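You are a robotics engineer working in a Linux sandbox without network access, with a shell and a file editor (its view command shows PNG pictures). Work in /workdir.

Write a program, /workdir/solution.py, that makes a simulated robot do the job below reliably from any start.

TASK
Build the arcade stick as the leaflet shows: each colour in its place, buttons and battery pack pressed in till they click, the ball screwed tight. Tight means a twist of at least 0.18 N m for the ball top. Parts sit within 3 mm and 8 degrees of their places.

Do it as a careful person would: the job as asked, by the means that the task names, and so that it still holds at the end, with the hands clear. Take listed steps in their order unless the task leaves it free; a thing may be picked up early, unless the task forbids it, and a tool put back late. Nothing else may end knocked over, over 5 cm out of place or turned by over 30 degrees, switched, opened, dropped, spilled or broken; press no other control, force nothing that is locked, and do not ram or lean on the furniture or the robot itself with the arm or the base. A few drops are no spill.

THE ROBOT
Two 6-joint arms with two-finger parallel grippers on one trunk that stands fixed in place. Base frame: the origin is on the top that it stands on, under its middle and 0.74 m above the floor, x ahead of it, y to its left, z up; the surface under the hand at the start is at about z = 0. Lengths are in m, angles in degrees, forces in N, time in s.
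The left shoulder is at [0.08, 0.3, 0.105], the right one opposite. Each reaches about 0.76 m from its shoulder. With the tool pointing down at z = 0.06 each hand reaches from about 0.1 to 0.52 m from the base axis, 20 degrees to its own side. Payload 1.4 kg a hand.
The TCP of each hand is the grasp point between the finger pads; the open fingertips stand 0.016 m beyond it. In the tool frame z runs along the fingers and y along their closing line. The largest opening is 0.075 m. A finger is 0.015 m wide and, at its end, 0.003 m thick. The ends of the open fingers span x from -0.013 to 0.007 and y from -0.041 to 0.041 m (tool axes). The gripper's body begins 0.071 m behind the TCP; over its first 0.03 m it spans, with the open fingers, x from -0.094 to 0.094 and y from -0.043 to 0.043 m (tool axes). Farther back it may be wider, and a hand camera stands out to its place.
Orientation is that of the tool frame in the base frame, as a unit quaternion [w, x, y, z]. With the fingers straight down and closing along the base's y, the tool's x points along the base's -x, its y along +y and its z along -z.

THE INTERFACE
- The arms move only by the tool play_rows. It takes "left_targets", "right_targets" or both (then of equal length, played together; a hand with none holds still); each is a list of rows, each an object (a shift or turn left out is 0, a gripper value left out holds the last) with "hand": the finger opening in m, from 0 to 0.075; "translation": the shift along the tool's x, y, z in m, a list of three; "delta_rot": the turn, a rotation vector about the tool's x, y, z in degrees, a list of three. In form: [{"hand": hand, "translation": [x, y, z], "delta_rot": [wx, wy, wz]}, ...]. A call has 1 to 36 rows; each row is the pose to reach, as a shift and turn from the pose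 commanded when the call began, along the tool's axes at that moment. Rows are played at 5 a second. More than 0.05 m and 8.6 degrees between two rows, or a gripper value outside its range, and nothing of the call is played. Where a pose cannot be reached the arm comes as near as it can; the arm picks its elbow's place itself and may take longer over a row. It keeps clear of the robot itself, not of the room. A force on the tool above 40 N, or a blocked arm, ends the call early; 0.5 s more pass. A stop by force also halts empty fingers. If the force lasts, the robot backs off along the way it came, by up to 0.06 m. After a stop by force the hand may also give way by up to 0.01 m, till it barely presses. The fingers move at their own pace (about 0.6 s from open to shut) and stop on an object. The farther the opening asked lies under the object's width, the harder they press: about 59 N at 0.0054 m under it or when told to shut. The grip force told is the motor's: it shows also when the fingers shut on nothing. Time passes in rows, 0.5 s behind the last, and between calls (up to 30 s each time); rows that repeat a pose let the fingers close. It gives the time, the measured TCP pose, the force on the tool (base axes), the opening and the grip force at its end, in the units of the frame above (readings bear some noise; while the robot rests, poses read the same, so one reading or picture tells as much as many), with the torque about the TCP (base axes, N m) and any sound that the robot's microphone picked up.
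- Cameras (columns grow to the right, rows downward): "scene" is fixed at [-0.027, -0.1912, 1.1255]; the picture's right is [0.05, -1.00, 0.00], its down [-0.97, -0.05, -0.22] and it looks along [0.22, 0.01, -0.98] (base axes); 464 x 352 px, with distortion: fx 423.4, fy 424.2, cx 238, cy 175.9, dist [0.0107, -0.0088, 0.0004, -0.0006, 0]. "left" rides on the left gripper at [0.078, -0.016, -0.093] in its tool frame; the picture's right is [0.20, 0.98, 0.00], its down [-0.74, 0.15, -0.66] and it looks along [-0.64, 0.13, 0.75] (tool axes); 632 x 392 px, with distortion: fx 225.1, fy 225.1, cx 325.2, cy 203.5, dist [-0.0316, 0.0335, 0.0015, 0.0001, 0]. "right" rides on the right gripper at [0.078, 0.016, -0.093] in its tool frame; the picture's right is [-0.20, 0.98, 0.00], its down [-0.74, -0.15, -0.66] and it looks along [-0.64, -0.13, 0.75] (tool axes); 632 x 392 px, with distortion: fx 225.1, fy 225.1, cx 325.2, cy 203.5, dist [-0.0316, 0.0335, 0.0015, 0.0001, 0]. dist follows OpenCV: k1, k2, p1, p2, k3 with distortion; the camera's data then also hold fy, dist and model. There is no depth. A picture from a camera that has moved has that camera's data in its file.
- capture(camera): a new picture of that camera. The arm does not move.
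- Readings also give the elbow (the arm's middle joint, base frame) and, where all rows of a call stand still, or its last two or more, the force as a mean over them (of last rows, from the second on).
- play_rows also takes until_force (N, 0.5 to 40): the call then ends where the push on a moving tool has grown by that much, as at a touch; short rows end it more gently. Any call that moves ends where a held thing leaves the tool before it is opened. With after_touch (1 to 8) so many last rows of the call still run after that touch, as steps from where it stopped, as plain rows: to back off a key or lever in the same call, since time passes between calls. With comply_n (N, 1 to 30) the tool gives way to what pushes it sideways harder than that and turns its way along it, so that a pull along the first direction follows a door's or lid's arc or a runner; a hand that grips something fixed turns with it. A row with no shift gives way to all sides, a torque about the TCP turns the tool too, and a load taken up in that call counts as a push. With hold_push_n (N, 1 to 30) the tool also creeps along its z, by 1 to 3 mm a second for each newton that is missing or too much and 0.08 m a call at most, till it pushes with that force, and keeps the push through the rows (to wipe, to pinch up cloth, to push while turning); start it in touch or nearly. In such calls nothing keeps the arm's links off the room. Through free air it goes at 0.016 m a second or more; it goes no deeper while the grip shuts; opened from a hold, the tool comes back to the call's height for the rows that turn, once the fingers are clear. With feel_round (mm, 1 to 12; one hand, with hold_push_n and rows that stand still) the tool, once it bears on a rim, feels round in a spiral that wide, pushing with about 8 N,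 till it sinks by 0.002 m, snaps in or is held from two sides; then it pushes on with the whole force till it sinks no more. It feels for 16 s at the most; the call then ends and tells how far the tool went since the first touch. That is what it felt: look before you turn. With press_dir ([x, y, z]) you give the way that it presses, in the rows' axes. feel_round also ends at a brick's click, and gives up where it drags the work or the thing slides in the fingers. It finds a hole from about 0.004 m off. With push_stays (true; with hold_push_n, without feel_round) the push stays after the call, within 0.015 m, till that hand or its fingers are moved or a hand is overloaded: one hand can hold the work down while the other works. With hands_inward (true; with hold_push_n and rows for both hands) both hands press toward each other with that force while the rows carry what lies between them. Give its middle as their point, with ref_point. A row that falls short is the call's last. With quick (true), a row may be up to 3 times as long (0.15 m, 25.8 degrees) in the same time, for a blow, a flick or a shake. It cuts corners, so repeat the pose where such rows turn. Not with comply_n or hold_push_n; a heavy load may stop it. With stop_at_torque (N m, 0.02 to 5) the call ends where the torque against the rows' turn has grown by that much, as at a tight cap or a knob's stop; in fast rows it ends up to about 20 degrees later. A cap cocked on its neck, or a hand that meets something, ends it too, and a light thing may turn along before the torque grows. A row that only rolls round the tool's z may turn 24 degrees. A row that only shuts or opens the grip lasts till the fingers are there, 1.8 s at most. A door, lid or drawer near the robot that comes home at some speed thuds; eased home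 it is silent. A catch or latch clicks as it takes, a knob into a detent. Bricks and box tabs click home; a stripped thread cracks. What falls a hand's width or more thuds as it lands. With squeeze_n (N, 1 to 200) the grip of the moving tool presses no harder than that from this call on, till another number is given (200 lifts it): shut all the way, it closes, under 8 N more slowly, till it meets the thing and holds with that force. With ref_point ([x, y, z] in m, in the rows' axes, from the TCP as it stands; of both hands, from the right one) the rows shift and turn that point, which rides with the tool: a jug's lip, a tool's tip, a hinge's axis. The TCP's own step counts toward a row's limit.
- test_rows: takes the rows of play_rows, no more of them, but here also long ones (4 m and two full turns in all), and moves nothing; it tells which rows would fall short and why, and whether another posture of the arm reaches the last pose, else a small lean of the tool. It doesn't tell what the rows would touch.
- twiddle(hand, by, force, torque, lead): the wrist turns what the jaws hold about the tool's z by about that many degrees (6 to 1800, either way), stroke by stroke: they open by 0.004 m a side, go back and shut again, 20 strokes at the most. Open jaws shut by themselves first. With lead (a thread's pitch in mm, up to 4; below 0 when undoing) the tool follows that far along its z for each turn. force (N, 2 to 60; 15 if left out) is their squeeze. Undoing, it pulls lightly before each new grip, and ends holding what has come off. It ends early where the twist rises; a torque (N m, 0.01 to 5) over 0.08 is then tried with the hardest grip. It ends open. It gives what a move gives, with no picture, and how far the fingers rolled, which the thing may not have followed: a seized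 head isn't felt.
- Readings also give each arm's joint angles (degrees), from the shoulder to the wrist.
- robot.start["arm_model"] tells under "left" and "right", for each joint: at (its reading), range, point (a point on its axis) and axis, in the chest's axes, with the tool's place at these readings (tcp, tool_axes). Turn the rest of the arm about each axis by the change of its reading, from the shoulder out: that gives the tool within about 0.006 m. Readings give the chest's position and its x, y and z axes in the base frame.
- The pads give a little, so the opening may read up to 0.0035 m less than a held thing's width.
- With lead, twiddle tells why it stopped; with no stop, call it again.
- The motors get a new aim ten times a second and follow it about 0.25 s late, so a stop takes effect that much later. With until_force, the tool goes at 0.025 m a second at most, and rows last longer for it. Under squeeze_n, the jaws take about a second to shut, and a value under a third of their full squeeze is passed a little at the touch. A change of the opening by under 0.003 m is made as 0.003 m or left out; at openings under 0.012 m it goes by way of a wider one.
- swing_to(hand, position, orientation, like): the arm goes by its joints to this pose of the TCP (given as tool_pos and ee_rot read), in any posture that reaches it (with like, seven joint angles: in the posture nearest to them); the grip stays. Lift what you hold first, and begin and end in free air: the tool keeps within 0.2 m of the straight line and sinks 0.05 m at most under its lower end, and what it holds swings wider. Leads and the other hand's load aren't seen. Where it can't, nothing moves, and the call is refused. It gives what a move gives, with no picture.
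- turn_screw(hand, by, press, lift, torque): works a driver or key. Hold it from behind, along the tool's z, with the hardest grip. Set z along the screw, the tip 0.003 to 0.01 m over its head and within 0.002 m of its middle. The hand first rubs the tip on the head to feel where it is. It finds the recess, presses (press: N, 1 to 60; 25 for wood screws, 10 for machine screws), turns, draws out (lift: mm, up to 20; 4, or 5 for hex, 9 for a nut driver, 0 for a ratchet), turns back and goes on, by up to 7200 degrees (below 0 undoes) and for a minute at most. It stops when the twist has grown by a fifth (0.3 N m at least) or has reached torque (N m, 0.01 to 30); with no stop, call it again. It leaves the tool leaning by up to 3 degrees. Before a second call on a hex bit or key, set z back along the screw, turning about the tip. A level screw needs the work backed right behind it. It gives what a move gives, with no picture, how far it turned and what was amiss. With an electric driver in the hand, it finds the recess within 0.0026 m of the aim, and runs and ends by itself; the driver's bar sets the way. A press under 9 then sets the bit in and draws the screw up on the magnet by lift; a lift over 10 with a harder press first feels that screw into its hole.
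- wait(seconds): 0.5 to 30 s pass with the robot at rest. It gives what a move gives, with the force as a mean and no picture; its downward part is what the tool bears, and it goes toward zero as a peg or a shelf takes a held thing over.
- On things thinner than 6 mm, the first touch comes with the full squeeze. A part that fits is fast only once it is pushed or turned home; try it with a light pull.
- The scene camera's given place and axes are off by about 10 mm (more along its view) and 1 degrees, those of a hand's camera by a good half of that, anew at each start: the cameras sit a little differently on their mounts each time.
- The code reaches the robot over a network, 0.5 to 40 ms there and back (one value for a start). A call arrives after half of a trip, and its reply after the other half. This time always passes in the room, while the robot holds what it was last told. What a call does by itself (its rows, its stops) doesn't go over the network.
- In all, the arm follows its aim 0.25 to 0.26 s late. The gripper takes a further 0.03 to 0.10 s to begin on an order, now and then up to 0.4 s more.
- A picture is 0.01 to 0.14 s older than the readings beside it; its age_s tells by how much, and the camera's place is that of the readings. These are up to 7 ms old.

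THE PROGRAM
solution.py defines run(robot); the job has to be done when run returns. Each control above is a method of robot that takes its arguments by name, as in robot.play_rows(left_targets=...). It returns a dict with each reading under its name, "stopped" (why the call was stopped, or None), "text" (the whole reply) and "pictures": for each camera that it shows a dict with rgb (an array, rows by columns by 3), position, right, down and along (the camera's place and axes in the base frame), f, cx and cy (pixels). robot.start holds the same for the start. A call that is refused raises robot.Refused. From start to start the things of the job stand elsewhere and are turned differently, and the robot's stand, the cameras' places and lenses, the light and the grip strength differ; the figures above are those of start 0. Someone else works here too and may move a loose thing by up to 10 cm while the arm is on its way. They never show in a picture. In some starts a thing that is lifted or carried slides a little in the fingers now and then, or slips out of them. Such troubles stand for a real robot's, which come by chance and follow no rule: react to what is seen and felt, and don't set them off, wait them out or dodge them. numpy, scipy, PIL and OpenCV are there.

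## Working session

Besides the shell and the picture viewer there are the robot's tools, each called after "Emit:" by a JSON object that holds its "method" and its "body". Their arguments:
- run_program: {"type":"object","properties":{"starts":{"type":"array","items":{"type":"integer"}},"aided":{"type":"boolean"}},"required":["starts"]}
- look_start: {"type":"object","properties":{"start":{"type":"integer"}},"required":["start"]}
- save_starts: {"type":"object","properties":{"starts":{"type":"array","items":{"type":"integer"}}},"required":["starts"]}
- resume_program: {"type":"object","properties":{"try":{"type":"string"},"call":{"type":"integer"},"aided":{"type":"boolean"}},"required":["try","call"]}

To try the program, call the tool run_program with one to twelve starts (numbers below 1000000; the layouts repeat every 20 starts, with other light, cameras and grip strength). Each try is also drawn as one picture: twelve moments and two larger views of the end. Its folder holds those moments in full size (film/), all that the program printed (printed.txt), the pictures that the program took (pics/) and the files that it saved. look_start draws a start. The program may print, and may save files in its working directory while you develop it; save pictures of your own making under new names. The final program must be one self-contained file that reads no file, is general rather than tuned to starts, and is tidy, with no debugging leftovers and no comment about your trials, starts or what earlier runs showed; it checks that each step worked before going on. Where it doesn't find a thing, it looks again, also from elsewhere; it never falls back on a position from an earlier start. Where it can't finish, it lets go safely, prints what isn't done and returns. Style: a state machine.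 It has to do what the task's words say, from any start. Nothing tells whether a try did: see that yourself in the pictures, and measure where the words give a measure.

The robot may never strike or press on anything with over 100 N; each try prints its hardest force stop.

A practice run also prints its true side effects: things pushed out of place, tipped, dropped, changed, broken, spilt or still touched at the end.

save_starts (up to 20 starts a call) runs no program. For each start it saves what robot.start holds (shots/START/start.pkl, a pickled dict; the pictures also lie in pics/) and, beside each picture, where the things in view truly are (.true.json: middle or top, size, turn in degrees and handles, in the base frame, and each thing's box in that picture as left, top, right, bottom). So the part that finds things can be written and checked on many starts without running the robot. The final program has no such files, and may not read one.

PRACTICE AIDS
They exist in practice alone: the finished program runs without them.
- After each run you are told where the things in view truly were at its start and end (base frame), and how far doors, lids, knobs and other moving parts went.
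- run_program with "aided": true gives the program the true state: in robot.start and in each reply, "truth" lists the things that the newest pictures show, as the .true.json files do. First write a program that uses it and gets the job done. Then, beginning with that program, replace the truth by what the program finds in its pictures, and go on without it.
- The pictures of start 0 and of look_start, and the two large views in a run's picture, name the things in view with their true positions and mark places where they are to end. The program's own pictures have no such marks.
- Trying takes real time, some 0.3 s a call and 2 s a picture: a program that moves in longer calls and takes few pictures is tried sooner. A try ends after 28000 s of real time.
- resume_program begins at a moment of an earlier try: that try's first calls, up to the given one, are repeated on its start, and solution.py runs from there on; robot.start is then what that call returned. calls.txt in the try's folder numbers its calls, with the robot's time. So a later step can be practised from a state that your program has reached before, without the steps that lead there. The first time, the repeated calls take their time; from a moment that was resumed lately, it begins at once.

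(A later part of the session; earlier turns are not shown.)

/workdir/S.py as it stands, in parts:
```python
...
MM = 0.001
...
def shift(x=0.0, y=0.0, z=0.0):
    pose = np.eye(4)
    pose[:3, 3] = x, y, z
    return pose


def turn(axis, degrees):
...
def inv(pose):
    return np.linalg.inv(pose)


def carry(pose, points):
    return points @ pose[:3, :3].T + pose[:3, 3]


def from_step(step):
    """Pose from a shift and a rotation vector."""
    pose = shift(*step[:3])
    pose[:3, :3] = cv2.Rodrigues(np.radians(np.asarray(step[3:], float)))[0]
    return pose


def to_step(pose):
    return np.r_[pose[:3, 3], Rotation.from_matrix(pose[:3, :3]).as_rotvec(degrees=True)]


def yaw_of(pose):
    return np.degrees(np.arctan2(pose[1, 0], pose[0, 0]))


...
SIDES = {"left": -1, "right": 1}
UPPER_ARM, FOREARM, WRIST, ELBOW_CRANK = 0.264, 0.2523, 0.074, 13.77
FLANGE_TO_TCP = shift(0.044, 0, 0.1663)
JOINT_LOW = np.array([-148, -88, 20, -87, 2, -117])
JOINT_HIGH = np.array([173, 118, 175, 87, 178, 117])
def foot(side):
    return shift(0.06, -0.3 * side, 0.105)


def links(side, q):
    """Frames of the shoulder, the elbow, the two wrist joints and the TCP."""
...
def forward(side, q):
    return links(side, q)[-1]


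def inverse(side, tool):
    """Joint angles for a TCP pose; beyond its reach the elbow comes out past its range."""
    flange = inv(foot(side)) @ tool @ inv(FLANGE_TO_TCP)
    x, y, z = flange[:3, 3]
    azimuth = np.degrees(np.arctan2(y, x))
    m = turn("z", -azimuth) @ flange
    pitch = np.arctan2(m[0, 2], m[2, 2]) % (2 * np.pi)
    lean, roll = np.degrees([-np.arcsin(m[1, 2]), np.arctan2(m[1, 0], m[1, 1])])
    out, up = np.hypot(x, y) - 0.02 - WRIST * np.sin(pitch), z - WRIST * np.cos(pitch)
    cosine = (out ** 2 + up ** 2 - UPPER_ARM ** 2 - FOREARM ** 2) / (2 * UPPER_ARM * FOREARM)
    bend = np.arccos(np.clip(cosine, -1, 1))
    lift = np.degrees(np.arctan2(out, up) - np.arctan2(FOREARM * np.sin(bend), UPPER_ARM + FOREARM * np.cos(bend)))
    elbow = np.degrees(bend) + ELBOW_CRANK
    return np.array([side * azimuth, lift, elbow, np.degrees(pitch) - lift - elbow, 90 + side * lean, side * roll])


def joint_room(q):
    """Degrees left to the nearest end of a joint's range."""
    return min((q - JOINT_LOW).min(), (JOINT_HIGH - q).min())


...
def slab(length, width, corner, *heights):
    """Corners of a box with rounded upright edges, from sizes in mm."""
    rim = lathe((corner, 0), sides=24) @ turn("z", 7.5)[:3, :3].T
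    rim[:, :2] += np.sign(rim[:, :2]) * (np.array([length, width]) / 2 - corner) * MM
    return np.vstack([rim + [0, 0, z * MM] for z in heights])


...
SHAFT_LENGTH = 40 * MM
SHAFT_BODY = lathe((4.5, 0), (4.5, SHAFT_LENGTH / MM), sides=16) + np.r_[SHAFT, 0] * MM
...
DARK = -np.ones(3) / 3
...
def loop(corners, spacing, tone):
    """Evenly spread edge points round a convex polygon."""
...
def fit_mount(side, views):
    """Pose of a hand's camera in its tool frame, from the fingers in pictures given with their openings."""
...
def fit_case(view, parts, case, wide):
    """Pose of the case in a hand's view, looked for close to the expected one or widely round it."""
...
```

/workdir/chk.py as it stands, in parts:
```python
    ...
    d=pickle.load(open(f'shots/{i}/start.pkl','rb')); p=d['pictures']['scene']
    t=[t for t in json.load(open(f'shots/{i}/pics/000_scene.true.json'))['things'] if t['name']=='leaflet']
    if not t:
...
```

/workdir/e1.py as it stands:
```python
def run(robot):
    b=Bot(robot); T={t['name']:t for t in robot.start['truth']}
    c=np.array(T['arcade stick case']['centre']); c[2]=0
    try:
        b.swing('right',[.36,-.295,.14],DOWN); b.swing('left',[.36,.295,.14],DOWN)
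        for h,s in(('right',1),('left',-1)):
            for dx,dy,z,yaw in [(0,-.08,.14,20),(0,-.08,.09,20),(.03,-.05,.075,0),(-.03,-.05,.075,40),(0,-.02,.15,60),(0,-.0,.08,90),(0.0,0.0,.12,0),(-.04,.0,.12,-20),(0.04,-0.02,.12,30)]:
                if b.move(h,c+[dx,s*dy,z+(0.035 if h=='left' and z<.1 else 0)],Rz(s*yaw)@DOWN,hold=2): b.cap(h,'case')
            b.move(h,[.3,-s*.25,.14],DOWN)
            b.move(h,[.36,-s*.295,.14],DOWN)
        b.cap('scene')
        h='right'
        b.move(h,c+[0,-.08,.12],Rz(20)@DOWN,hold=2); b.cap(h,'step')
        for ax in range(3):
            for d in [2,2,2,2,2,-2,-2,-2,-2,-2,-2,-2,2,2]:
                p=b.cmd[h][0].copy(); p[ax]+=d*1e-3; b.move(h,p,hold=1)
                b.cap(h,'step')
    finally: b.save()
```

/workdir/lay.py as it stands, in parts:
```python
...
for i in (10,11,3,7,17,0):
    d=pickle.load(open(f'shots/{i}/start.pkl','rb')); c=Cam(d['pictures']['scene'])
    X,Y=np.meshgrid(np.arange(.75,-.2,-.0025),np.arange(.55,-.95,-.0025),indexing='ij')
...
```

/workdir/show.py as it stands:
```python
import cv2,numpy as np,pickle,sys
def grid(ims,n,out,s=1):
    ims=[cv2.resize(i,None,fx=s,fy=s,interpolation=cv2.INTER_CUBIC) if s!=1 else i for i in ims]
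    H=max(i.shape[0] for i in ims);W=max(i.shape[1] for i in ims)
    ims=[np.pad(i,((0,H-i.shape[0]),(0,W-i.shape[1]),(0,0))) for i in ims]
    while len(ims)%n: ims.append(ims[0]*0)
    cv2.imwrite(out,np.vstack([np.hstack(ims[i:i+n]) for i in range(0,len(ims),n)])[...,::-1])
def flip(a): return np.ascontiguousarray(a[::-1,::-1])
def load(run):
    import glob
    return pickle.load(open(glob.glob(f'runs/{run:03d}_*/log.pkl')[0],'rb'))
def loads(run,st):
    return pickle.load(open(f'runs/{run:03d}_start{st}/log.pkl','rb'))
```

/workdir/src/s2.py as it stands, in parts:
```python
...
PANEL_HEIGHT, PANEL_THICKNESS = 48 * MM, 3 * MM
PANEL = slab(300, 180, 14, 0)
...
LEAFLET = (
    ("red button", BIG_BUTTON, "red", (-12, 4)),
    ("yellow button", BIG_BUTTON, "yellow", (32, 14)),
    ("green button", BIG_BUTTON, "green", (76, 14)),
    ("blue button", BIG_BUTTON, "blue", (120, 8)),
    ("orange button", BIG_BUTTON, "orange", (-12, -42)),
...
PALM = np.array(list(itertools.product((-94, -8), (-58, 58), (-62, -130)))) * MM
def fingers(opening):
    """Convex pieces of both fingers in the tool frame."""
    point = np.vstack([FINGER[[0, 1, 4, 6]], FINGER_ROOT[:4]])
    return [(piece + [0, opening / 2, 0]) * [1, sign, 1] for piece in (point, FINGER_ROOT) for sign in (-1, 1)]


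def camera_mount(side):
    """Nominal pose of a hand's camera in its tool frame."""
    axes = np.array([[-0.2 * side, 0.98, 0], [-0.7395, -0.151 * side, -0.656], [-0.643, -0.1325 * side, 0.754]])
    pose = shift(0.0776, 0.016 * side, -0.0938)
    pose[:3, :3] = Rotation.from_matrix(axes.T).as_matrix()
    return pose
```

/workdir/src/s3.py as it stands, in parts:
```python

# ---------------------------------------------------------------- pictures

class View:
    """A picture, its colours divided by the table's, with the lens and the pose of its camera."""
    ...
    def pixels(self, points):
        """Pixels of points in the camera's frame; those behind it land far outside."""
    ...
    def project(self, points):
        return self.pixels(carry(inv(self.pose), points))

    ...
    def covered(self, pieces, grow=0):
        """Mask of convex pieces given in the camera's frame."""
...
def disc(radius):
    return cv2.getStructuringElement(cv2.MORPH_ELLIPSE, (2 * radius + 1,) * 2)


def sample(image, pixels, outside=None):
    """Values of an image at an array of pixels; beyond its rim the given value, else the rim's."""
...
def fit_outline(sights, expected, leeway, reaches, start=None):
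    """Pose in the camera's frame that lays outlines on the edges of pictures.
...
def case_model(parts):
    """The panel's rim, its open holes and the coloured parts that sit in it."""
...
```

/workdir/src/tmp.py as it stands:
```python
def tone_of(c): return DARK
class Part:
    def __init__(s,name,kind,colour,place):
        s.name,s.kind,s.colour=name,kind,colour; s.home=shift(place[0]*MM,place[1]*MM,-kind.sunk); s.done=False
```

View /workdir/v/a.png

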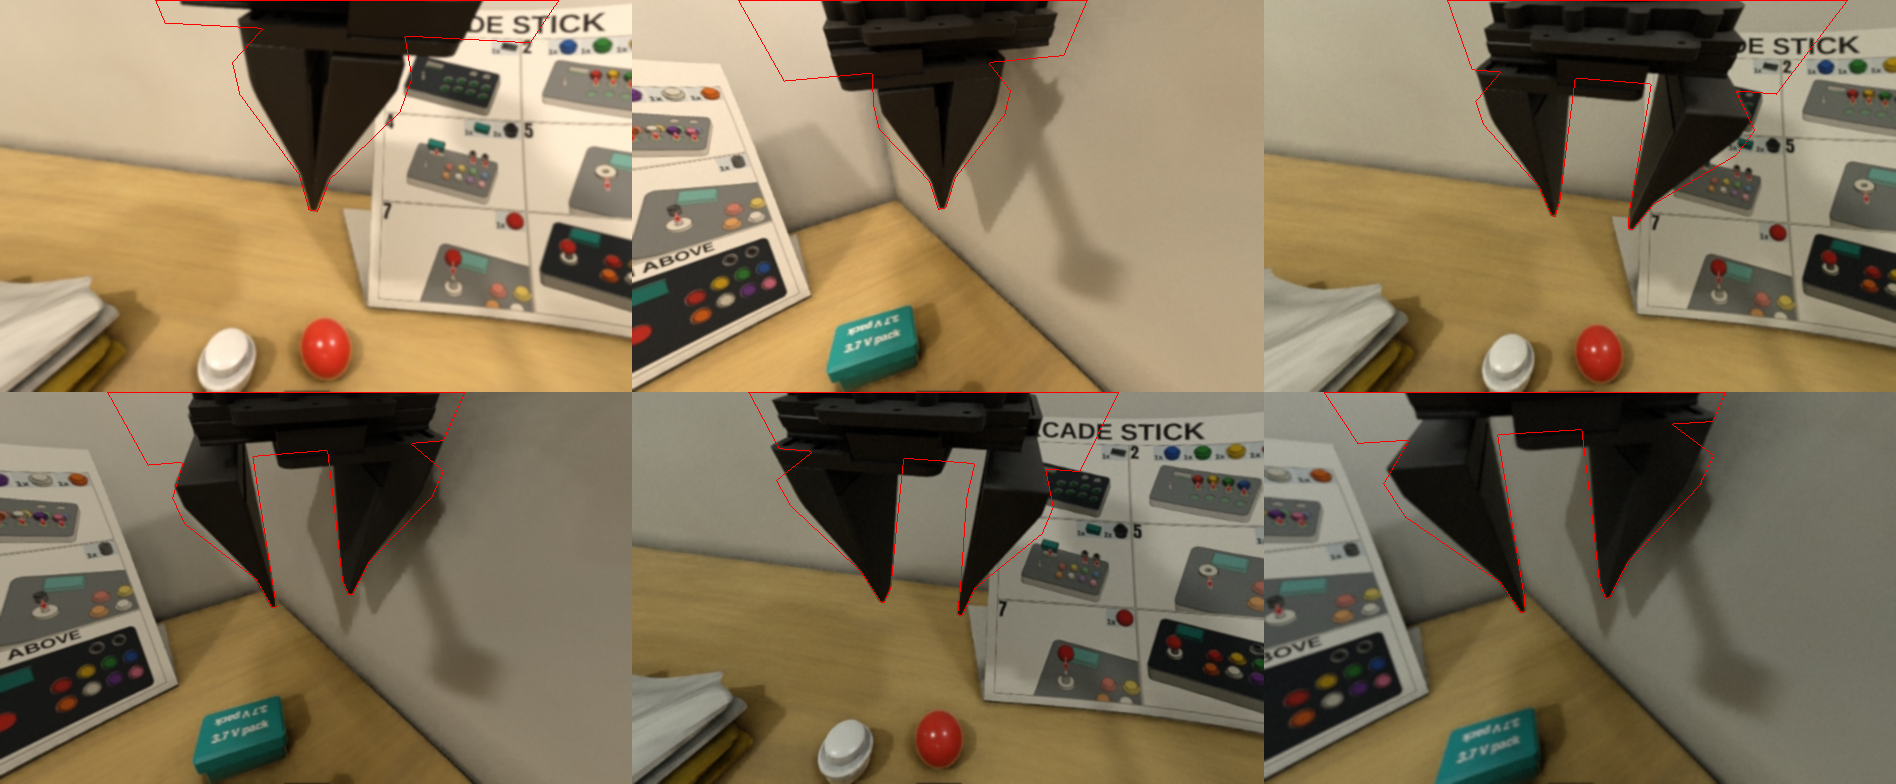

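```bash
cd /workdir && python - <<'E'
s=open('src/s1.py').read()
a=s.index('def inverse(side, tool):'); b=s.index('def joint_room')
s=s[:a]+'''def stance_of(side, tool):
    """A TCP pose as the flange's place, its pitch, and its lean and roll in the wrist."""
    flange = tool @ inv(FLANGE_TO_TCP)
    x, y = flange[:2, 3] - foot(side)[:2, 3]
    m = turn("z", -np.degrees(np.arctan2(y, x))) @ flange
    angles = np.degrees([np.arctan2(m[0, 2], m[2, 2]) % (2 * np.pi), -np.arcsin(m[1, 2]), np.arctan2(m[1, 0], m[1, 1])])
    return np.r_[flange[:3, 3], angles]


def joints_at(side, stance):
    """Joint angles for a stance; beyond its reach the elbow comes out past its range."""
    x, y, z = stance[:3] - foot(side)[:3, 3]
    pitch, lean, roll = stance[3:]
    out, up = np.hypot(x, y) - 0.02 - WRIST * np.sin(np.radians(pitch)), z - WRIST * np.cos(np.radians(pitch))
    bend = np.arccos(np.clip((out ** 2 + up ** 2 - UPPER_ARM ** 2 - FOREARM ** 2) / (2 * UPPER_ARM * FOREARM), -1, 1))
    lift = np.degrees(np.arctan2(out, up) - np.arctan2(FOREARM * np.sin(bend), UPPER_ARM + FOREARM * np.cos(bend)))
    elbow = np.degrees(bend) + ELBOW_CRANK
    return np.array([side * np.degrees(np.arctan2(y, x)), lift, elbow, pitch - lift - elbow, 90 + side * lean, side * roll])


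def eased_joints(side, stance):
    """Joint angles for a stance, the hand pitched forward as far as the wrist's range demands."""
    stance = stance.copy()
    for _ in range(40):
        q = joints_at(side, stance)
        if q[3] < JOINT_HIGH[3] - 2 and q[2] > JOINT_LOW[2] + 8:
            break
        stance[3] -= 1
    return q


def inverse(side, tool):
    return joints_at(side, stance_of(side, tool))


'''+s[b:]
open('src/s1.py','w').write(s)
E
cat > src/s4.py <<'E'

# ---------------------------------------------------------------- the arms

PLAY = np.array([0.3, 0.65, 0.6, 0.7, 0.6, 0.35])   # how far friction lets each joint trail its aim
PARKED = np.array([0, -45, 108, 77, 90, 0.0])
TRAVEL_HEIGHT = 0.145 + FLANGE_TO_TCP[2, 3]          # of the flange: what the hand holds clears the shaft
WIDE_OPEN = 75 * MM


class Interrupted(Exception):
    """The robot ended a move early."""


class Arm:
    """One arm. Its joint readings plus the calibrated offsets give the true pose of the tool."""

    def __init__(self, robot, name):
        self.robot, self.name, self.side = robot, name, SIDES[name]
        self.mount = camera_mount(self.side)
        self.offsets = np.zeros(6)
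        self.wood = None
        self.read(robot.start)
        self.aim, self.heading = self.q, np.zeros(6)

    def read(self, reply):
        pose = shift(*reply[self.name + "_tool_pos"])
        pose[:3, :3] = Rotation.from_quat(np.roll(reply[self.name + "_ee_rot"], -1)).as_matrix()
        self.q, self.opening = inverse(self.side, pose), reply[self.name + "_opening"]
        return reply

    def tool_at(self, q):
        return forward(self.side, q + self.offsets)

    def joints_for(self, tool):
        return inverse(self.side, tool) - self.offsets

    @property
    def tool(self):
        return self.tool_at(self.q)

    def rows(self, path, **extra):
        back = inv(forward(self.side, self.aim))
        steps = [to_step(back @ forward(self.side, q)) for q in path]
        return {self.name + "_targets": [dict(translation=step[:3].tolist(), delta_rot=step[3:].tolist(), **extra) for step in steps]}

    def anchor(self):
        """Sets the aim to where the arm is, after a call that has moved the aim by itself."""
        pose = forward(self.side, self.q)
        self.aim, self.heading = self.q, np.zeros(6)
        try:
            self.read(self.robot.swing_to(hand=self.name, position=pose[:3, 3].tolist(), like=np.insert(self.q, 2, 0).tolist(),
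                                          orientation=np.roll(Rotation.from_matrix(pose[:3, :3]).as_quat(), 1).tolist()))
        except self.robot.Refused:
            pass

    def play(self, aims, hand=None, **options):
        """Plays joint aims and returns the text of the replies."""
        spaced = []
        for before, aim in zip([self.aim] + aims, aims):
            step = to_step(inv(forward(self.side, before)) @ forward(self.side, aim))
            count = 1 + int(max(np.linalg.norm(step[:3]) / 0.042, np.linalg.norm(step[3:]) / 7.5))
            spaced += list(np.linspace(before, aim, count + 1)[1:])
        text = ""
        for chunk in np.array_split(np.array(spaced), 1 + (len(spaced) - 1) // 36):
            rows = self.rows(chunk) if hand is None else self.rows(chunk, hand=float(hand))
            reply = self.read(self.robot.play_rows(**rows, **options))
            self.aim, text = chunk[-1], text + reply["text"]
            if reply["stopped"] or "fell short" in reply["text"]:
                self.anchor()
                raise Interrupted(reply["stopped"] or "a row fell short")
        return text

    def follow(self, path, hand=None, **options):
        """Goes through joint readings, each joint's aim leading by what friction holds it back."""
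        lead, last, aims = np.clip(self.aim - self.q, -1.8 * PLAY, 1.8 * PLAY), self.q, []
        for q in path:
            moving = np.abs(q - last) > 0.04
            way = np.where(moving, np.sign(q - last), self.heading)
            lead = np.where(moving & ((way != self.heading) | (lead * way < 0.4 * PLAY)), 0.85 * way * PLAY, lead)
            last, self.heading = np.where(moving, q, last), way
            aims.append(np.clip(q + lead, JOINT_LOW, JOINT_HIGH))
        return self.play(aims + aims[-1:], hand, **options)

    def line(self, tool, pace=0.012):
        """Joint readings along the straight way to a pose."""
        start = self.tool
        step = to_step(inv(start) @ tool)
        count = 1 + int(max(np.linalg.norm(step[:3]) / pace, np.linalg.norm(step[3:]) / 4))
        return [self.joints_for(start @ from_step(step * (i + 1) / count)) for i in range(count)]

    def glide(self, tool, hand=None, pace=0.012, **options):
        return self.follow(self.line(tool, pace), hand, **options)

    def settle(self, tool, within=0.4 * MM, tries=5):
        """Goes to a pose in free air and corrects what friction leaves."""
        for _ in range(tries):
            error = to_step(inv(tool) @ self.tool)
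            if np.hypot(*error[:2]) < within and abs(error[2]) < 2 * within and np.linalg.norm(error[3:]) < 1:
                return
            self.glide(tool)

    def grip(self, opening, **options):
        self.play([self.aim] * 2, opening, **options)

    def way_to(self, q, start=None, via=None):
        """Joint readings for a trip: up, across round the arm's own foot and the mast, and down."""
        first, last = (stance_of(self.side, self.tool_at(end)) for end in (self.q if start is None else start, q))
        tops = [np.r_[end[:2], max(end[2], TRAVEL_HEIGHT), end[3:]] for end in (first, last)]
        if via is not None:
            tops[1:1] = [np.r_[via, top[2:]] for top in tops]
        stops, path = [first] + tops + [last], []
        for a, b in zip(stops, stops[1:]):
            length = max(np.linalg.norm(b[:3] - a[:3]) / 0.026, np.abs(b[3:] - a[3:]).max() / 5)
            for share in (1 - np.cos(np.linspace(0, np.pi, 3 + int(length))[1:])) / 2 if length > 0.05 else ():
                stance = a + share * (b - a)
                for centre, berth in ((foot(self.side)[:2, 3], 0.2), (np.zeros(2), 0.17)):
                    ends = [min(berth, np.linalg.norm(end[:2] - centre)) for end in (a, b)]
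                    away = stance[:2] - centre
                    stance[:2] = centre + away * max(1, (ends[0] + share * (ends[1] - ends[0])) / np.linalg.norm(away))
                path.append(eased_joints(self.side, stance) - self.offsets)
        return path + [q]

    def passes(self, path):
        """Whether the robot finds a path in reach and clear of itself."""
        if min(map(joint_room, path)) < 0:
            return False
        path = path[::-1][::1 + len(path) // 30][::-1]
        try:
            return "fall short" not in self.robot.test_rows(**self.rows(path))["text"]
        except self.robot.Refused:
            return False

    def body(self):
        """Convex pieces round the links and the gripper."""
        frames = links(self.side, self.q + self.offsets)
        cube = np.array(list(itertools.product((-0.045, 0.045), repeat=3)))
        joints = [foot(self.side) @ shift(z=-0.06)] + list(frames[:-1])
        pieces = [np.vstack([carry(a, cube), carry(b, cube)]) for a, b in zip(joints, joints[1:])]
        return pieces + [carry(frames[-1], piece) for piece in fingers(self.opening) + [PALM, CAMERA]]

    def look(self):
        view = View(self.robot.capture(camera=self.name)["pictures"][self.name], self.wood)
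        view.pose = self.tool @ self.mount
        view.hidden = view.covered([carry(inv(self.mount), piece) for piece in fingers(self.opening) + [PALM]], 2)
        return view

E
cat >> src/s2.py <<'E'
CAMERA = np.array(list(itertools.product((55, 100), (-42, 42), (-78, -130)))) * MM
E
cat > src/s5.py <<'E'

# ---------------------------------------------------------------- the room

def chroma(view, blur=0.8):
    """Redness, blueness and brightness of each pixel, compared with the table's."""
    r, g, b = np.moveaxis(cv2.GaussianBlur(view.rgb, (0, 0), blur) + 0.03, 2, 0)
    return np.log(r / g), np.log(b / g), g


def wood_mask(view):
    red, blue, light = chroma(view)
    return (red > -0.09) & (red < 0.22) & (blue > -0.6) & (blue < 0.16) & (light > 0.25) & (view.hidden == 0)


class Room:
    """A map of the table: for each cell, a height above which it has been seen to be free."""
    CELL, CORNER, SHAPE, TALL = 0.005, np.array([-0.2, -0.95]), (190, 380), 0.4

    def __init__(self):
        self.cells = np.moveaxis(np.indices(self.SHAPE), 0, 2) * self.CELL + self.CORNER
        self.heights = np.full(self.SHAPE, self.TALL, np.float32)

    def level(self, height):
        return np.dstack([self.cells, np.full(self.SHAPE, height)]).astype(np.float32)

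    def carve(self, view, free, farthest, lowest=0.0):
        """Lowers the map to the rays of the pixels that are marked as free."""
        free = cv2.erode(free.astype(np.uint8), disc(1))
        for height in np.arange(lowest, 0.17, 0.02):
            points = carry(inv(view.pose).astype(np.float32), self.level(height))
            near = (points[..., 2] > 0.03) & (np.linalg.norm(points, axis=2) < farthest) & (self.heights > height)
            self.heights[near] = np.where(sample(free, view.pixels(points[near]), 0), height, self.heights[near])

    def stamp(self, heights, corners, height):
        """Sets the cells under a convex thing to its height."""
        hull = cv2.convexHull(((corners[:, :2] - self.CORNER) / self.CELL)[:, ::-1].astype(np.float32))
        cv2.fillConvexPoly(heights, np.round(hull * 16).astype(np.int32), float(height), shift=4)

    def at(self, heights, points):
        return sample(heights, ((points[..., :2] - self.CORNER) / self.CELL)[..., ::-1], self.TALL)


def find_case(view, room):
    """Rough pose of the case in the scene camera's view: a dark panel with wood round it."""
    _, blue, light = chroma(view)
    evidence = np.where(wood_mask(view), -1, np.where((light < 0.75) & (blue > 0.25), 1, -0.5)) * (view.hidden == 0)
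    plan = sample(evidence.astype(np.float32), view.project(room.level(PANEL_HEIGHT)), 0)
    offsets = (np.moveaxis(np.indices((81, 81)), 0, 2) - 40) * room.CELL
    best = (-np.inf, None)
    for yaw in range(-180, 0, 3):
        beyond = (np.abs(offsets @ turn("z", yaw)[:2, :2]) - PANEL[:, :2].max(0)).max(2)
        score = cv2.filter2D(plan, -1, (beyond < 0).astype(np.float32) - ((beyond >= 0) & (beyond < 0.025)))
        score[(room.cells[..., 0] < 0.12) | (room.cells[..., 0] > 0.5)] = -np.inf
        cell = np.unravel_index(score.argmax(), score.shape)
        if score[cell] > best[0]:
            best = score[cell], shift(*room.cells[cell], PANEL_HEIGHT) @ turn("z", yaw)
    return best[1]

E
cat src/s1.py src/s2.py src/s3.py src/s4.py src/s5.py src/tmp.py > S.py
cat > t.py <<'E'
from S import *
from show import *
import time,json
np.set_printoptions(suppress=True,linewidth=200,precision=2)
class R: pass
out=[]; parts=[Part(*x) for x in LEAFLET]
for i in range(20):
    r=R(); r.start=pickle.load(open(f'shots/{i}/start.pkl','rb')); tr=json.load(open(f'shots/{i}/pics/000_scene.true.json'))
    tr=tr if isinstance(tr,list) else tr[[k for k in tr if isinstance(tr[k],list)][0]]
    c=[t for t in tr if t['name']=='arcade stick case'][0]
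    arms=[Arm(r,h) for h in SIDES]; v=View(r.start['pictures']['scene'])
    v.hidden=v.covered([carry(inv(v.pose),p) for a in arms for p in a.body()],3)
    room=Room(); t=time.time(); case=find_case(v,room)
    f=fit_outline([(v,case_model(parts))],inv(v.pose)@case,[.02,.02,.005,.3,.3,4],(4,3,2,1.5)); c2=v.pose@f.pose
    room.carve(v,wood_mask(v),2)
    print(i,(case[:2,3]-c['centre'][:2])*1e3,round(yaw_of(case)-c['yaw']),(c2[:3,3]-[*c['centre'][:2],.048])*1e3,round(yaw_of(c2)-c['yaw'],1),f.hits,round(f.share,2),round(time.time()-t,1))
    if i in(0,3,7,10,11,17):
        im=(v.rgb*v.wood).clip(0,255).astype('u1'); im[v.hidden>0]=im[v.hidden>0]//2+[0,0,100]
        out+=[im,np.repeat((flip(room.heights)*600).clip(0,255).astype('u1')[...,None],3,2)]
grid(out,4,'v/a.png')
E
python t.py; grep -h "short" -r runs/00[2-6]*/printed.txt runs/006*/out.txt | cut -c1-400 | tail -3
```

```text
0 [14. -4.] 2 [10.98 -0.94 18.68] -0.1 149 0.94 0.7
1 [ 10. -19.] 2 [  8.96 -13.01   6.89] -0.6 321 0.93 0.5
2 [-17. -11.] 1 [-12.92 -13.     1.47] -0.1 353 0.93 0.5
3 [17. 13.] 1 [19.15 13.53 -4.23] 0.9 354 0.93 0.4
4 [ 2. 19.] -2 [ 2.78 13.24 -3.77] -1.0 244 0.91 0.4
5 [-12.   3.] 0 [-5.2  -1.66 -8.12] 0.2 91 0.89 0.4
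6 [-17.  -3.] 1 [-14.54  -0.81   0.05] 0.4 361 0.95 0.4
7 [-8.  6.] 1 [-5.81  3.5  -2.89] 0.4 353 0.93 0.5
8 [-6.  2.] 0 [  0.73   0.44 -11.22] -0.3 233 0.97 0.5
9 [-5. 11.] 4 [-11.65  14.38  17.57] 0.5 246 0.87 0.6
10 [7. 7.] 0 [ 4.72  5.9  10.93] 1.3 367 0.97 0.7
11 [24. 14.] 1 [24.99 12.58  1.93] 0.3 360 0.95 0.7
12 [-1. -2.] -1 [ 6.04 -1.69 -4.03] -1.0 222 0.96 0.5
13 [-23.  23.] -1 [-14.5   20.18  -9.71] -0.6 361 0.95 0.5
14 [ 6. -8.] 4 [-0.78  1.93 17.09] 0.8 328 0.89 0.7
15 [-0. 36.] -1 [  4.77  27.12 -11.17] 0.7 353 0.95 0.7
16 [-19.  16.] 0 [-18.53  16.55   0.59] -0.8 301 0.79 0.7
17 [-17.  -1.] -1 [-13.03  -0.99  -6.89] -0.3 154 0.93 0.7
18 [3. 2.] 2 [  7.72  -6.35 -12.27] 0.6 328 0.87 0.7
19 [ -2. -10.] 2 [-4.95 -6.65  6.11] 0.3 290 0.93 0.7
[0.06, -0.42, 0.035] 45 right hand would fall short: row 2, 3 (row 2: joint 4 at its end (1 is at the shoulder); short by 0.097 m and 0.0 degrees; no clear posture reaches the last pose from here)
[0.06, -0.42, 0.035] 90 right hand would fall short: row 2, 3 (row 2: joint 4 at its end (1 is at the shoulder); short by 0.147 m and 0.0 degrees; no clear posture reaches the last pose from here)
[0.06, -0.42, 0.035] -90 right hand would fall short: row 3 (row 3: the arm would meet the robot's body; short by 0.047 m and 0.0 degrees; no clear posture reaches the last pose from here; it does with the tool turned by [0.0, 30.0, 0.0] degrees about the base axes)
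```

View /workdir/v/a.png

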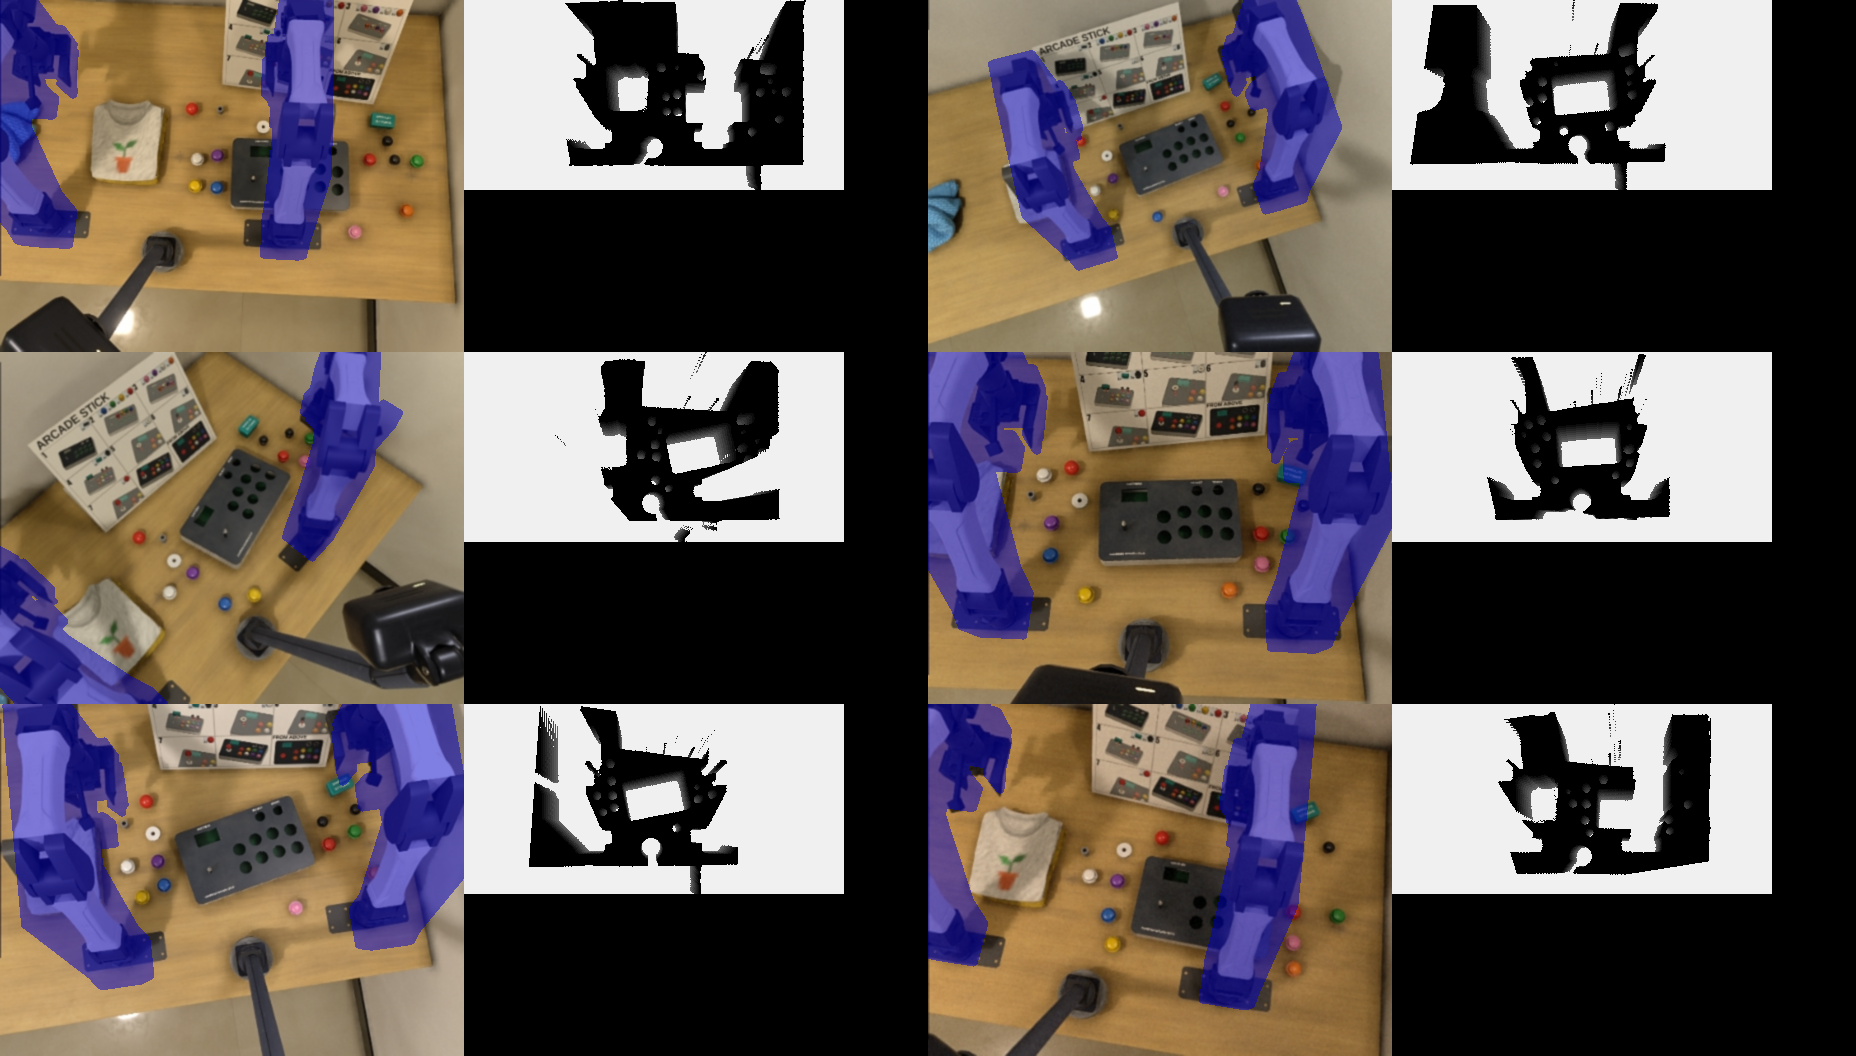

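```bash
cd /workdir && python - <<'E'
from show import *
seen=set()
for L in (load(2),load(3),load(4),loads(5,30),loads(5,50),load(6)):
    for e in L:
        r=e.get('r')
        if r and 'text' in r:
            for l in r['text'].split('\n'):
                if not l.startswith(('left_','right_','chest','time_s')):
                    k=''.join(c for c in l if not c.isdigit())[:50]
                    if k not in seen: seen.add(k); print(repr(l[:400]),'| stopped=',r['stopped'])
print(r.keys())
E
```

```text
Traceback (most recent call last):
  File "<stdin>", line 3, in <module>
  File "/workdir/show.py", line 11, in load
    return pickle.load(open(glob.glob(f'runs/{run:03d}_*/log.pkl')[0],'rb'))
                            ~~~~~~~~~~~~~~~~~~~~~~~~~~~~~~~~~~~~~~^^^
IndexError: list index out of range
```

```bash
cd /workdir && python - <<'E'
from show import *
import glob
seen=set()
for f in glob.glob('runs/00[2-6]*/log.pkl'):
    for e in pickle.load(open(f,'rb')):
        r=e.get('r') if isinstance(e,dict) else None
        if r and 'text' in r:
            for l in r['text'].split('\n'):
                if not l.startswith(('left_','right_','chest','time_s')):
                    k=''.join(c for c in l if not c.isdigit())[:50]
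                    if k not in seen: seen.add(k); print(repr(l[:400]),'| stopped=',r['stopped'])
print(r.keys() if r else None)
E
grep -rh "short" runs/00[2-5]*/printed.txt runs/00[2-5]*/out.txt | cut -c1-500 | head -3; ls runs/005_start30 runs/005_start30/pics | head -30; du -sh runs; df -h . | tail -1
```

```text
"left joints allow a turn about the tool's z of: [140.0, -100.0]" | stopped= None
"right joints allow a turn about the tool's z of: [120.0, -130.0]" | stopped= None
"stopped in row 9 (right hand): the force on the tool changed by as much as was asked; the commanded pose now lies on the row's line, as far along as the tool got" | stopped= stopped in row 9 (right hand): the force on the tool changed by as much as was asked; the commanded pose now lies on the row's line, as far along as the tool got
dict_keys(['stopped', 'text', 'time_s', 'left_tool_pos', 'left_ee_rot', 'left_ft_force', 'left_wrist_torque', 'left_opening', 'left_finger_force', 'left_joint angles', 'left_elbow', 'right_tool_pos', 'right_ee_rot', 'right_ft_force', 'right_wrist_torque', 'right_opening', 'right_finger_force', 'right_joint angles', 'right_elbow', "right joints allow a turn about the tool's z of", 'chest position', 'chest axes', 'truth', 'pictures'])
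right hand out of reach, approached as far as the arm can: row 3 (row 3: joint 4 at its end (1 is at the shoulder); short by 0.016 m and 0.0 degrees)
left hand out of reach, approached as far as the arm can: row 3 (row 3: joint 4 at its end (1 is at the shoulder); short by 0.011 m and 0.0 degrees)
right hand out of reach, approached as far as the arm can: row 3 (row 3: joint 4 at its end (1 is at the shoulder); short by 0.002 m and 3.0 degrees)
runs/005_start30:
calls.txt
film
film.png
log.pkl
pics
printed.txt
solution.py

runs/005_start30/pics:
000_left.json
000_left.png
000_right.json
000_right.png
000_scene.json
000_scene.png
007_left.json
007_left.png
009_right.json
009_right.png
011_left.json
011_left.png
014_right.json
014_right.png
016_left.json
016_left.png
018_right.json
018_right.png
021_left.json
021_left.png
218M	runs
/dev/vda        252G  1.7G   80G   3% /grep: runs/00[2-5]*/out.txt: No such file or directory
```

```bash
cd /workdir && sed -i 's/"fell short" in reply\["text"\]/"short by" in reply["text"]/' src/s4.py && python - <<'E'
s=open('src/s5.py').read()
s=s.replace("free = cv2.erode(free.astype(np.uint8), disc(1))","free = cv2.dilate(cv2.erode(free.astype(np.uint8), disc(3)), disc(2))")
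s+='''
def hand_points(opening):
    """Points on the underside of the hand, in the tool frame."""
    points = []
    for z, back, thick in ((16, -13, 3), (2, -20, 5), (-12, -32, 7), (-26, -45, 13), (-40, -60, 19), (-50, -75, 26)):
        across = np.linspace(back, 8, 2 + (8 - back) // 18)
        points += itertools.product(across, [sign * (opening / MM / 2 + y) for sign in (-1, 1) for y in (0, thick)], [z])
    points += itertools.product(np.linspace(-96, -8, 5), np.linspace(-52, 52, 5), [-62])
    points += itertools.product(np.linspace(30, 98, 4), np.linspace(-40, 40, 4), [-71])
    return np.array(points) * MM


class Clearance:
    """Tells how badly a hand's poses crowd what stands on the table."""
    RINGS = ((1, 1000), (2, 200), (4, 30), (7, 4))   # cells of margin and their weight

    def __init__(self, room, heights):
        self.room = room
        self.maps = [(cv2.dilate(heights, disc(cells)), weight) for cells, weight in self.RINGS]

    def cost(self, tools, points):
        tools = np.asarray(tools)
        places = points @ tools[:, :3, :3].transpose(0, 2, 1) + tools[:, None, :3, 3]
        total = np.zeros(len(tools))
        for heights, weight in self.maps:
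            tops = self.room.at(heights, places)
            depths = np.where(tops > 0.002, np.clip(tops + 0.004 - places[..., 2], 0, 0.012), 0)
            total += weight * (depths.max(1) + 0.1 * depths.sum(1))
        return total

'''
open('src/s5.py','w').write(s)
E
cat > src/s6.py <<'E'

class Bench:
    """The arms and what is known of the table."""

    def __init__(self, robot):
        self.robot = robot
        self.arms = [Arm(robot, name) for name in SIDES]
        self.parts = [Part(*step) for step in LEAFLET]
        self.room = Room()
        self.case = None
        self.busy = None

    def overview(self, picture=None):
        view = View(picture or self.robot.capture(camera="scene")["pictures"]["scene"])
        view.hidden = view.covered([carry(inv(view.pose), piece) for arm in self.arms for piece in arm.body()], 2)
        return view

    def clearance(self, but=None):
        heights = self.room.heights.copy()
        self.room.stamp(heights, carry(self.case, slab(310, 190, 14, 0)), PANEL_HEIGHT)
        self.room.stamp(heights, carry(self.case, SHAFT_BODY), PANEL_HEIGHT + SHAFT_LENGTH)
        return Clearance(self.room, heights)

    def travel(self, arm, q, hand=None):
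        """Takes an arm to joint readings by the clearest of a few ways, the other arm parked."""
        if self.busy not in (None, arm):
            self.travel(self.busy, PARKED)
        self.busy = None if q is PARKED else arm
        clearance, points = self.clearance(), hand_points(max(arm.opening, hand or 0))
        azimuths = arm.side * np.array([arm.q[0], q[0], (arm.q[0] + q[0]) / 2, 0])
        vias = [None] + [(foot(arm.side) @ turn("z", azimuth) @ shift(0.26))[:2, 3] for azimuth in azimuths]
        ways = [arm.way_to(q, via=via) for via in vias]
        costs = [clearance.cost([arm.tool_at(step) for step in way], points).max() + 0.1 * len(way) for way in ways]
        for index in np.argsort(costs):
            if arm.passes(ways[index]):
                return arm.follow(ways[index], hand)
        raise Interrupted("no clear way")

    def vantages(self, arm):
        """Joint readings from which a hand's camera can look over the table."""
        stances = [np.r_[(foot(arm.side) @ turn("z", azimuth) @ shift(out))[:2, 3], TRAVEL_HEIGHT, 180, 0, roll]
                   for azimuth in range(-90, 91, 15) for out in (0.2, 0.28, 0.36, 0.42) for roll in range(-105, 106, 35)]
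        joints = np.array([eased_joints(arm.side, stance) - arm.offsets for stance in stances])
        tools = np.array([arm.tool_at(q) for q in joints])
        clear = self.clearance().cost(tools, hand_points(arm.opening)) < 1
        return joints[clear & (tools[:, 0, 3] > 0.08)]

    def in_sight(self, arm, q, points):
        """How well the hand's camera would see each point from joint readings, from 0 to 1."""
        local = carry(inv(arm.tool_at(q) @ arm.mount), points)
        blind = cv2.dilate(np.pad(arm.lens.hidden[1:-1, 1:-1], 1, constant_values=1), np.ones((41, 41), np.uint8))
        seen = sample(blind, arm.lens.pixels(local), 1) == 0
        return seen * np.clip((0.45 - np.linalg.norm(local, axis=1)) / 0.15, 0, 1)
E
cat > src/dev.py <<'E'

# ================= development harness
import pickle, sys, time, traceback
np.set_printoptions(suppress=True, linewidth=220, precision=2)
LOG=[]
class Proxy:
    def __init__(s,r): s._r=r; s.start=r.start; s.Refused=r.Refused; s.truth=r.start.get('truth'); s.last=r.start; s.n=0; s.npic=0; s.alltruth={}; s.note_truth(r.start)
    def note_truth(s,r):
        for t in r.get('truth') or []: s.alltruth.setdefault(t['name'],[]); s.alltruth[t['name']]=[x for x in s.alltruth[t['name']] if t['name']=='small black button' and np.hypot(x['centre'][0]-t['centre'][0],x['centre'][1]-t['centre'][1])>.01]+[t]
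    def __getattr__(s,k):
        f=getattr(s._r,k)
        def call(**kw):
            r=f(**kw); s.n+=1
            e={a:b for a,b in r.items() if a!='pictures'}
            if r.get('pictures'):
                e['pictures']={c:{a:b for a,b in p.items() if a!='rgb'} for c,p in r['pictures'].items()}
                if k=='capture': s.npic+=1; s.note_truth(r); s.truth=r.get('truth')
            if 'time_s' in r and 'left_opening' in r: s.last=r
            extra=[l for l in r.get('text','').split('\n') if not l.startswith(('left_','right_','chest','time_s')) and 'joints allow' not in l and 'every row is in reach' not in l]
            if extra and k!='capture': print('   [%d %s]'%(s.n,k),' / '.join(extra)[:420])
            LOG.append(dict(call=k,kw={a:b for a,b in kw.items() if not a.endswith('_targets')},r=e,n=s.n)); return r
        return call
_look=Arm.look
def look(self):
    v=_look(self); v.index=self.robot.npic
    LOG.append(dict(call='look',h=self.name,q=self.q.copy(),aim=self.aim.copy(),opening=self.opening,pose=v.pose.copy(),mount=self.mount.copy(),wood=v.wood,index=v.index,truth=self.robot.truth,who=sys._getframe(1).f_code.co_name,n=self.robot.n)); return v
Arm.look=look
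_follow=Arm.follow
def follow(self,path,hand=None,**kw):
    q0,a0=self.q.copy(),self.aim.copy()
    try: return _follow(self,path,hand,**kw)
    finally: LOG.append(dict(call='follow',h=self.name,q0=q0,a0=a0,goal=path[-1],q=self.q.copy(),aim=self.aim.copy(),rows=len(path),who=sys._getframe(2).f_code.co_name,n=self.robot.n))
Arm.follow=follow
def mm(x): return np.asarray(x)*([1e3,1e3,1e3,1,1,1] if len(x)==6 else 1e3)
_run=globals().get('experiment') or run
def run(robot):
    so=sys.stdout; sys.stdout=open('out.txt','w',buffering=1); t=time.time(); p=Proxy(robot); LOG.append(dict(call='start',truth=p.truth))
    try: _run(p)
    except Exception: traceback.print_exc(file=sys.stdout)
    finally:
        print('END calls',p.n,'pics',p.npic,'real',round(time.time()-t),'sim',p.last['time_s']); sys.stdout.close(); sys.stdout=so; pickle.dump(LOG,open('log.pkl','wb'))
        print(''.join(open('out.txt').readlines()[-2:])[-300:])
E
cat > src/x1.py <<'E'
def experiment(robot):
    b=Bench(robot); v=b.overview(robot.start['pictures']['scene']); b.case=find_case(v,b.room); b.room.carve(v,wood_mask(v),2)
    for a in b.arms: a.follow(a.way_to(PARKED))
    v=b.overview(); b.room.carve(v,wood_mask(v),2); c2=find_case(v,b.room); print('case',b.case[:2,3],c2[:2,3]); b.case=c2
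    for a in b.arms:
        V=[]
        for o in (.075,.055,.035,.015):
            a.grip(o); V.append((a.look(),a.opening))
        f=fit_mount(a.side,V); a.mount=inv(f.pose); print(a.name,'mount',f.share,mm(to_step(inv(camera_mount(a.side))@a.mount)))
        a.lens=V[-1][0]; a.lens.hidden=a.lens.covered([carry(f.pose,p) for p in fingers(a.opening)+[PALM]])
    cells=b.room.level(0.015)[::4,::4].reshape(-1,3).astype(float); local=carry(inv(b.case),cells)
    reach=np.min([np.linalg.norm(cells[:,:2]-foot(s)[:2,3],axis=1) for s in(-1,1)],0)
    w=((reach<.5)&(reach>.06)&(cells[:,0]>.03)&(np.hypot(*local[:,:2].T)<.45)&((abs(local[:,:2])>[.15,.09]).any(1)))*1.
    cells,w=cells[w>0],w[w>0]; casepts=carry(b.case,np.vstack([loop(PANEL,.02,DARK)[:,0]]+[[p.home[:3,3]*[1,1,0]]*3 for p in b.parts]))
    for a in b.arms:
        used=[]
        for k in range(8):
            Q=b.vantages(a)
            if not len(Q): print('no vantage'); break
            if k<3: gain=[b.in_sight(a,q,casepts).sum()*np.prod([min(1,.2+np.abs(q-u)[[0,1,5]].dot([1,1,.6])/70) for u in used]) for q in Q]
            else: gain=[b.in_sight(a,q,cells)@w for q in Q]
            q=Q[np.argmax(gain)]; used.append(q)
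            try: b.travel(a,q)
            except Interrupted as e: print('INT',e); continue
            v=a.look(); w*=1-.7*b.in_sight(a,q,cells); f=fit_case(v,b.parts,b.case,True)
            tool=b.case@inv(f.pose)@inv(a.mount); print(a.name,k,len(Q),round(max(gain)),a.q,f.hits,round(f.share,2),mm(tool[:3,3]-a.tool[:3,3]),to_step(tool@inv(a.tool))[3:])
            LOG.append(dict(call='casefit',fit=vars(f),index=v.index))
            if f.share>.6 and f.hits>100: v.pose=b.case@inv(f.pose)
            b.room.carve(v,wood_mask(v),.5)
    b.travel(a,PARKED); LOG.append(dict(call='room',h=b.room.heights))
E
cat > mk.sh <<'E'
#!/bin/bash
# usage: mk.sh [extra files...]  -> S.py (library) and solution.py (with harness)
cd /workdir; cat src/s[0-9].py > S.py; [ -f src/tmp.py ] && cat src/tmp.py >> S.py
cat S.py "$@" src/dev.py > solution.py; python -c "import solution"
E
chmod +x mk.sh; sed -i 's/^    def in_sight(self, arm, q, points):/    def in_sight(self, arm, q, points):/' src/s6.py
python - <<'E'
s=open('/workdir/src/s6.py').read()
s=s.replace("        blind = cv2.dilate(np.pad(arm.lens.hidden[1:-1, 1:-1], 1, constant_values=1), np.ones((41, 41), np.uint8))\n","").replace("sample(blind,","sample(arm.lens.hidden,")
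open('/workdir/src/s6.py','w').write(s)
s=open('/workdir/src/x1.py').read()
s=s.replace("fingers(a.opening)+[PALM]])","fingers(a.opening)+[PALM]]); a.lens.hidden=cv2.dilate(np.pad(a.lens.hidden[1:-1,1:-1],1,constant_values=1),disc(20))")
open('/workdir/src/x1.py','w').write(s)
E
./mk.sh src/x1.py
```

```text
(no output)
```

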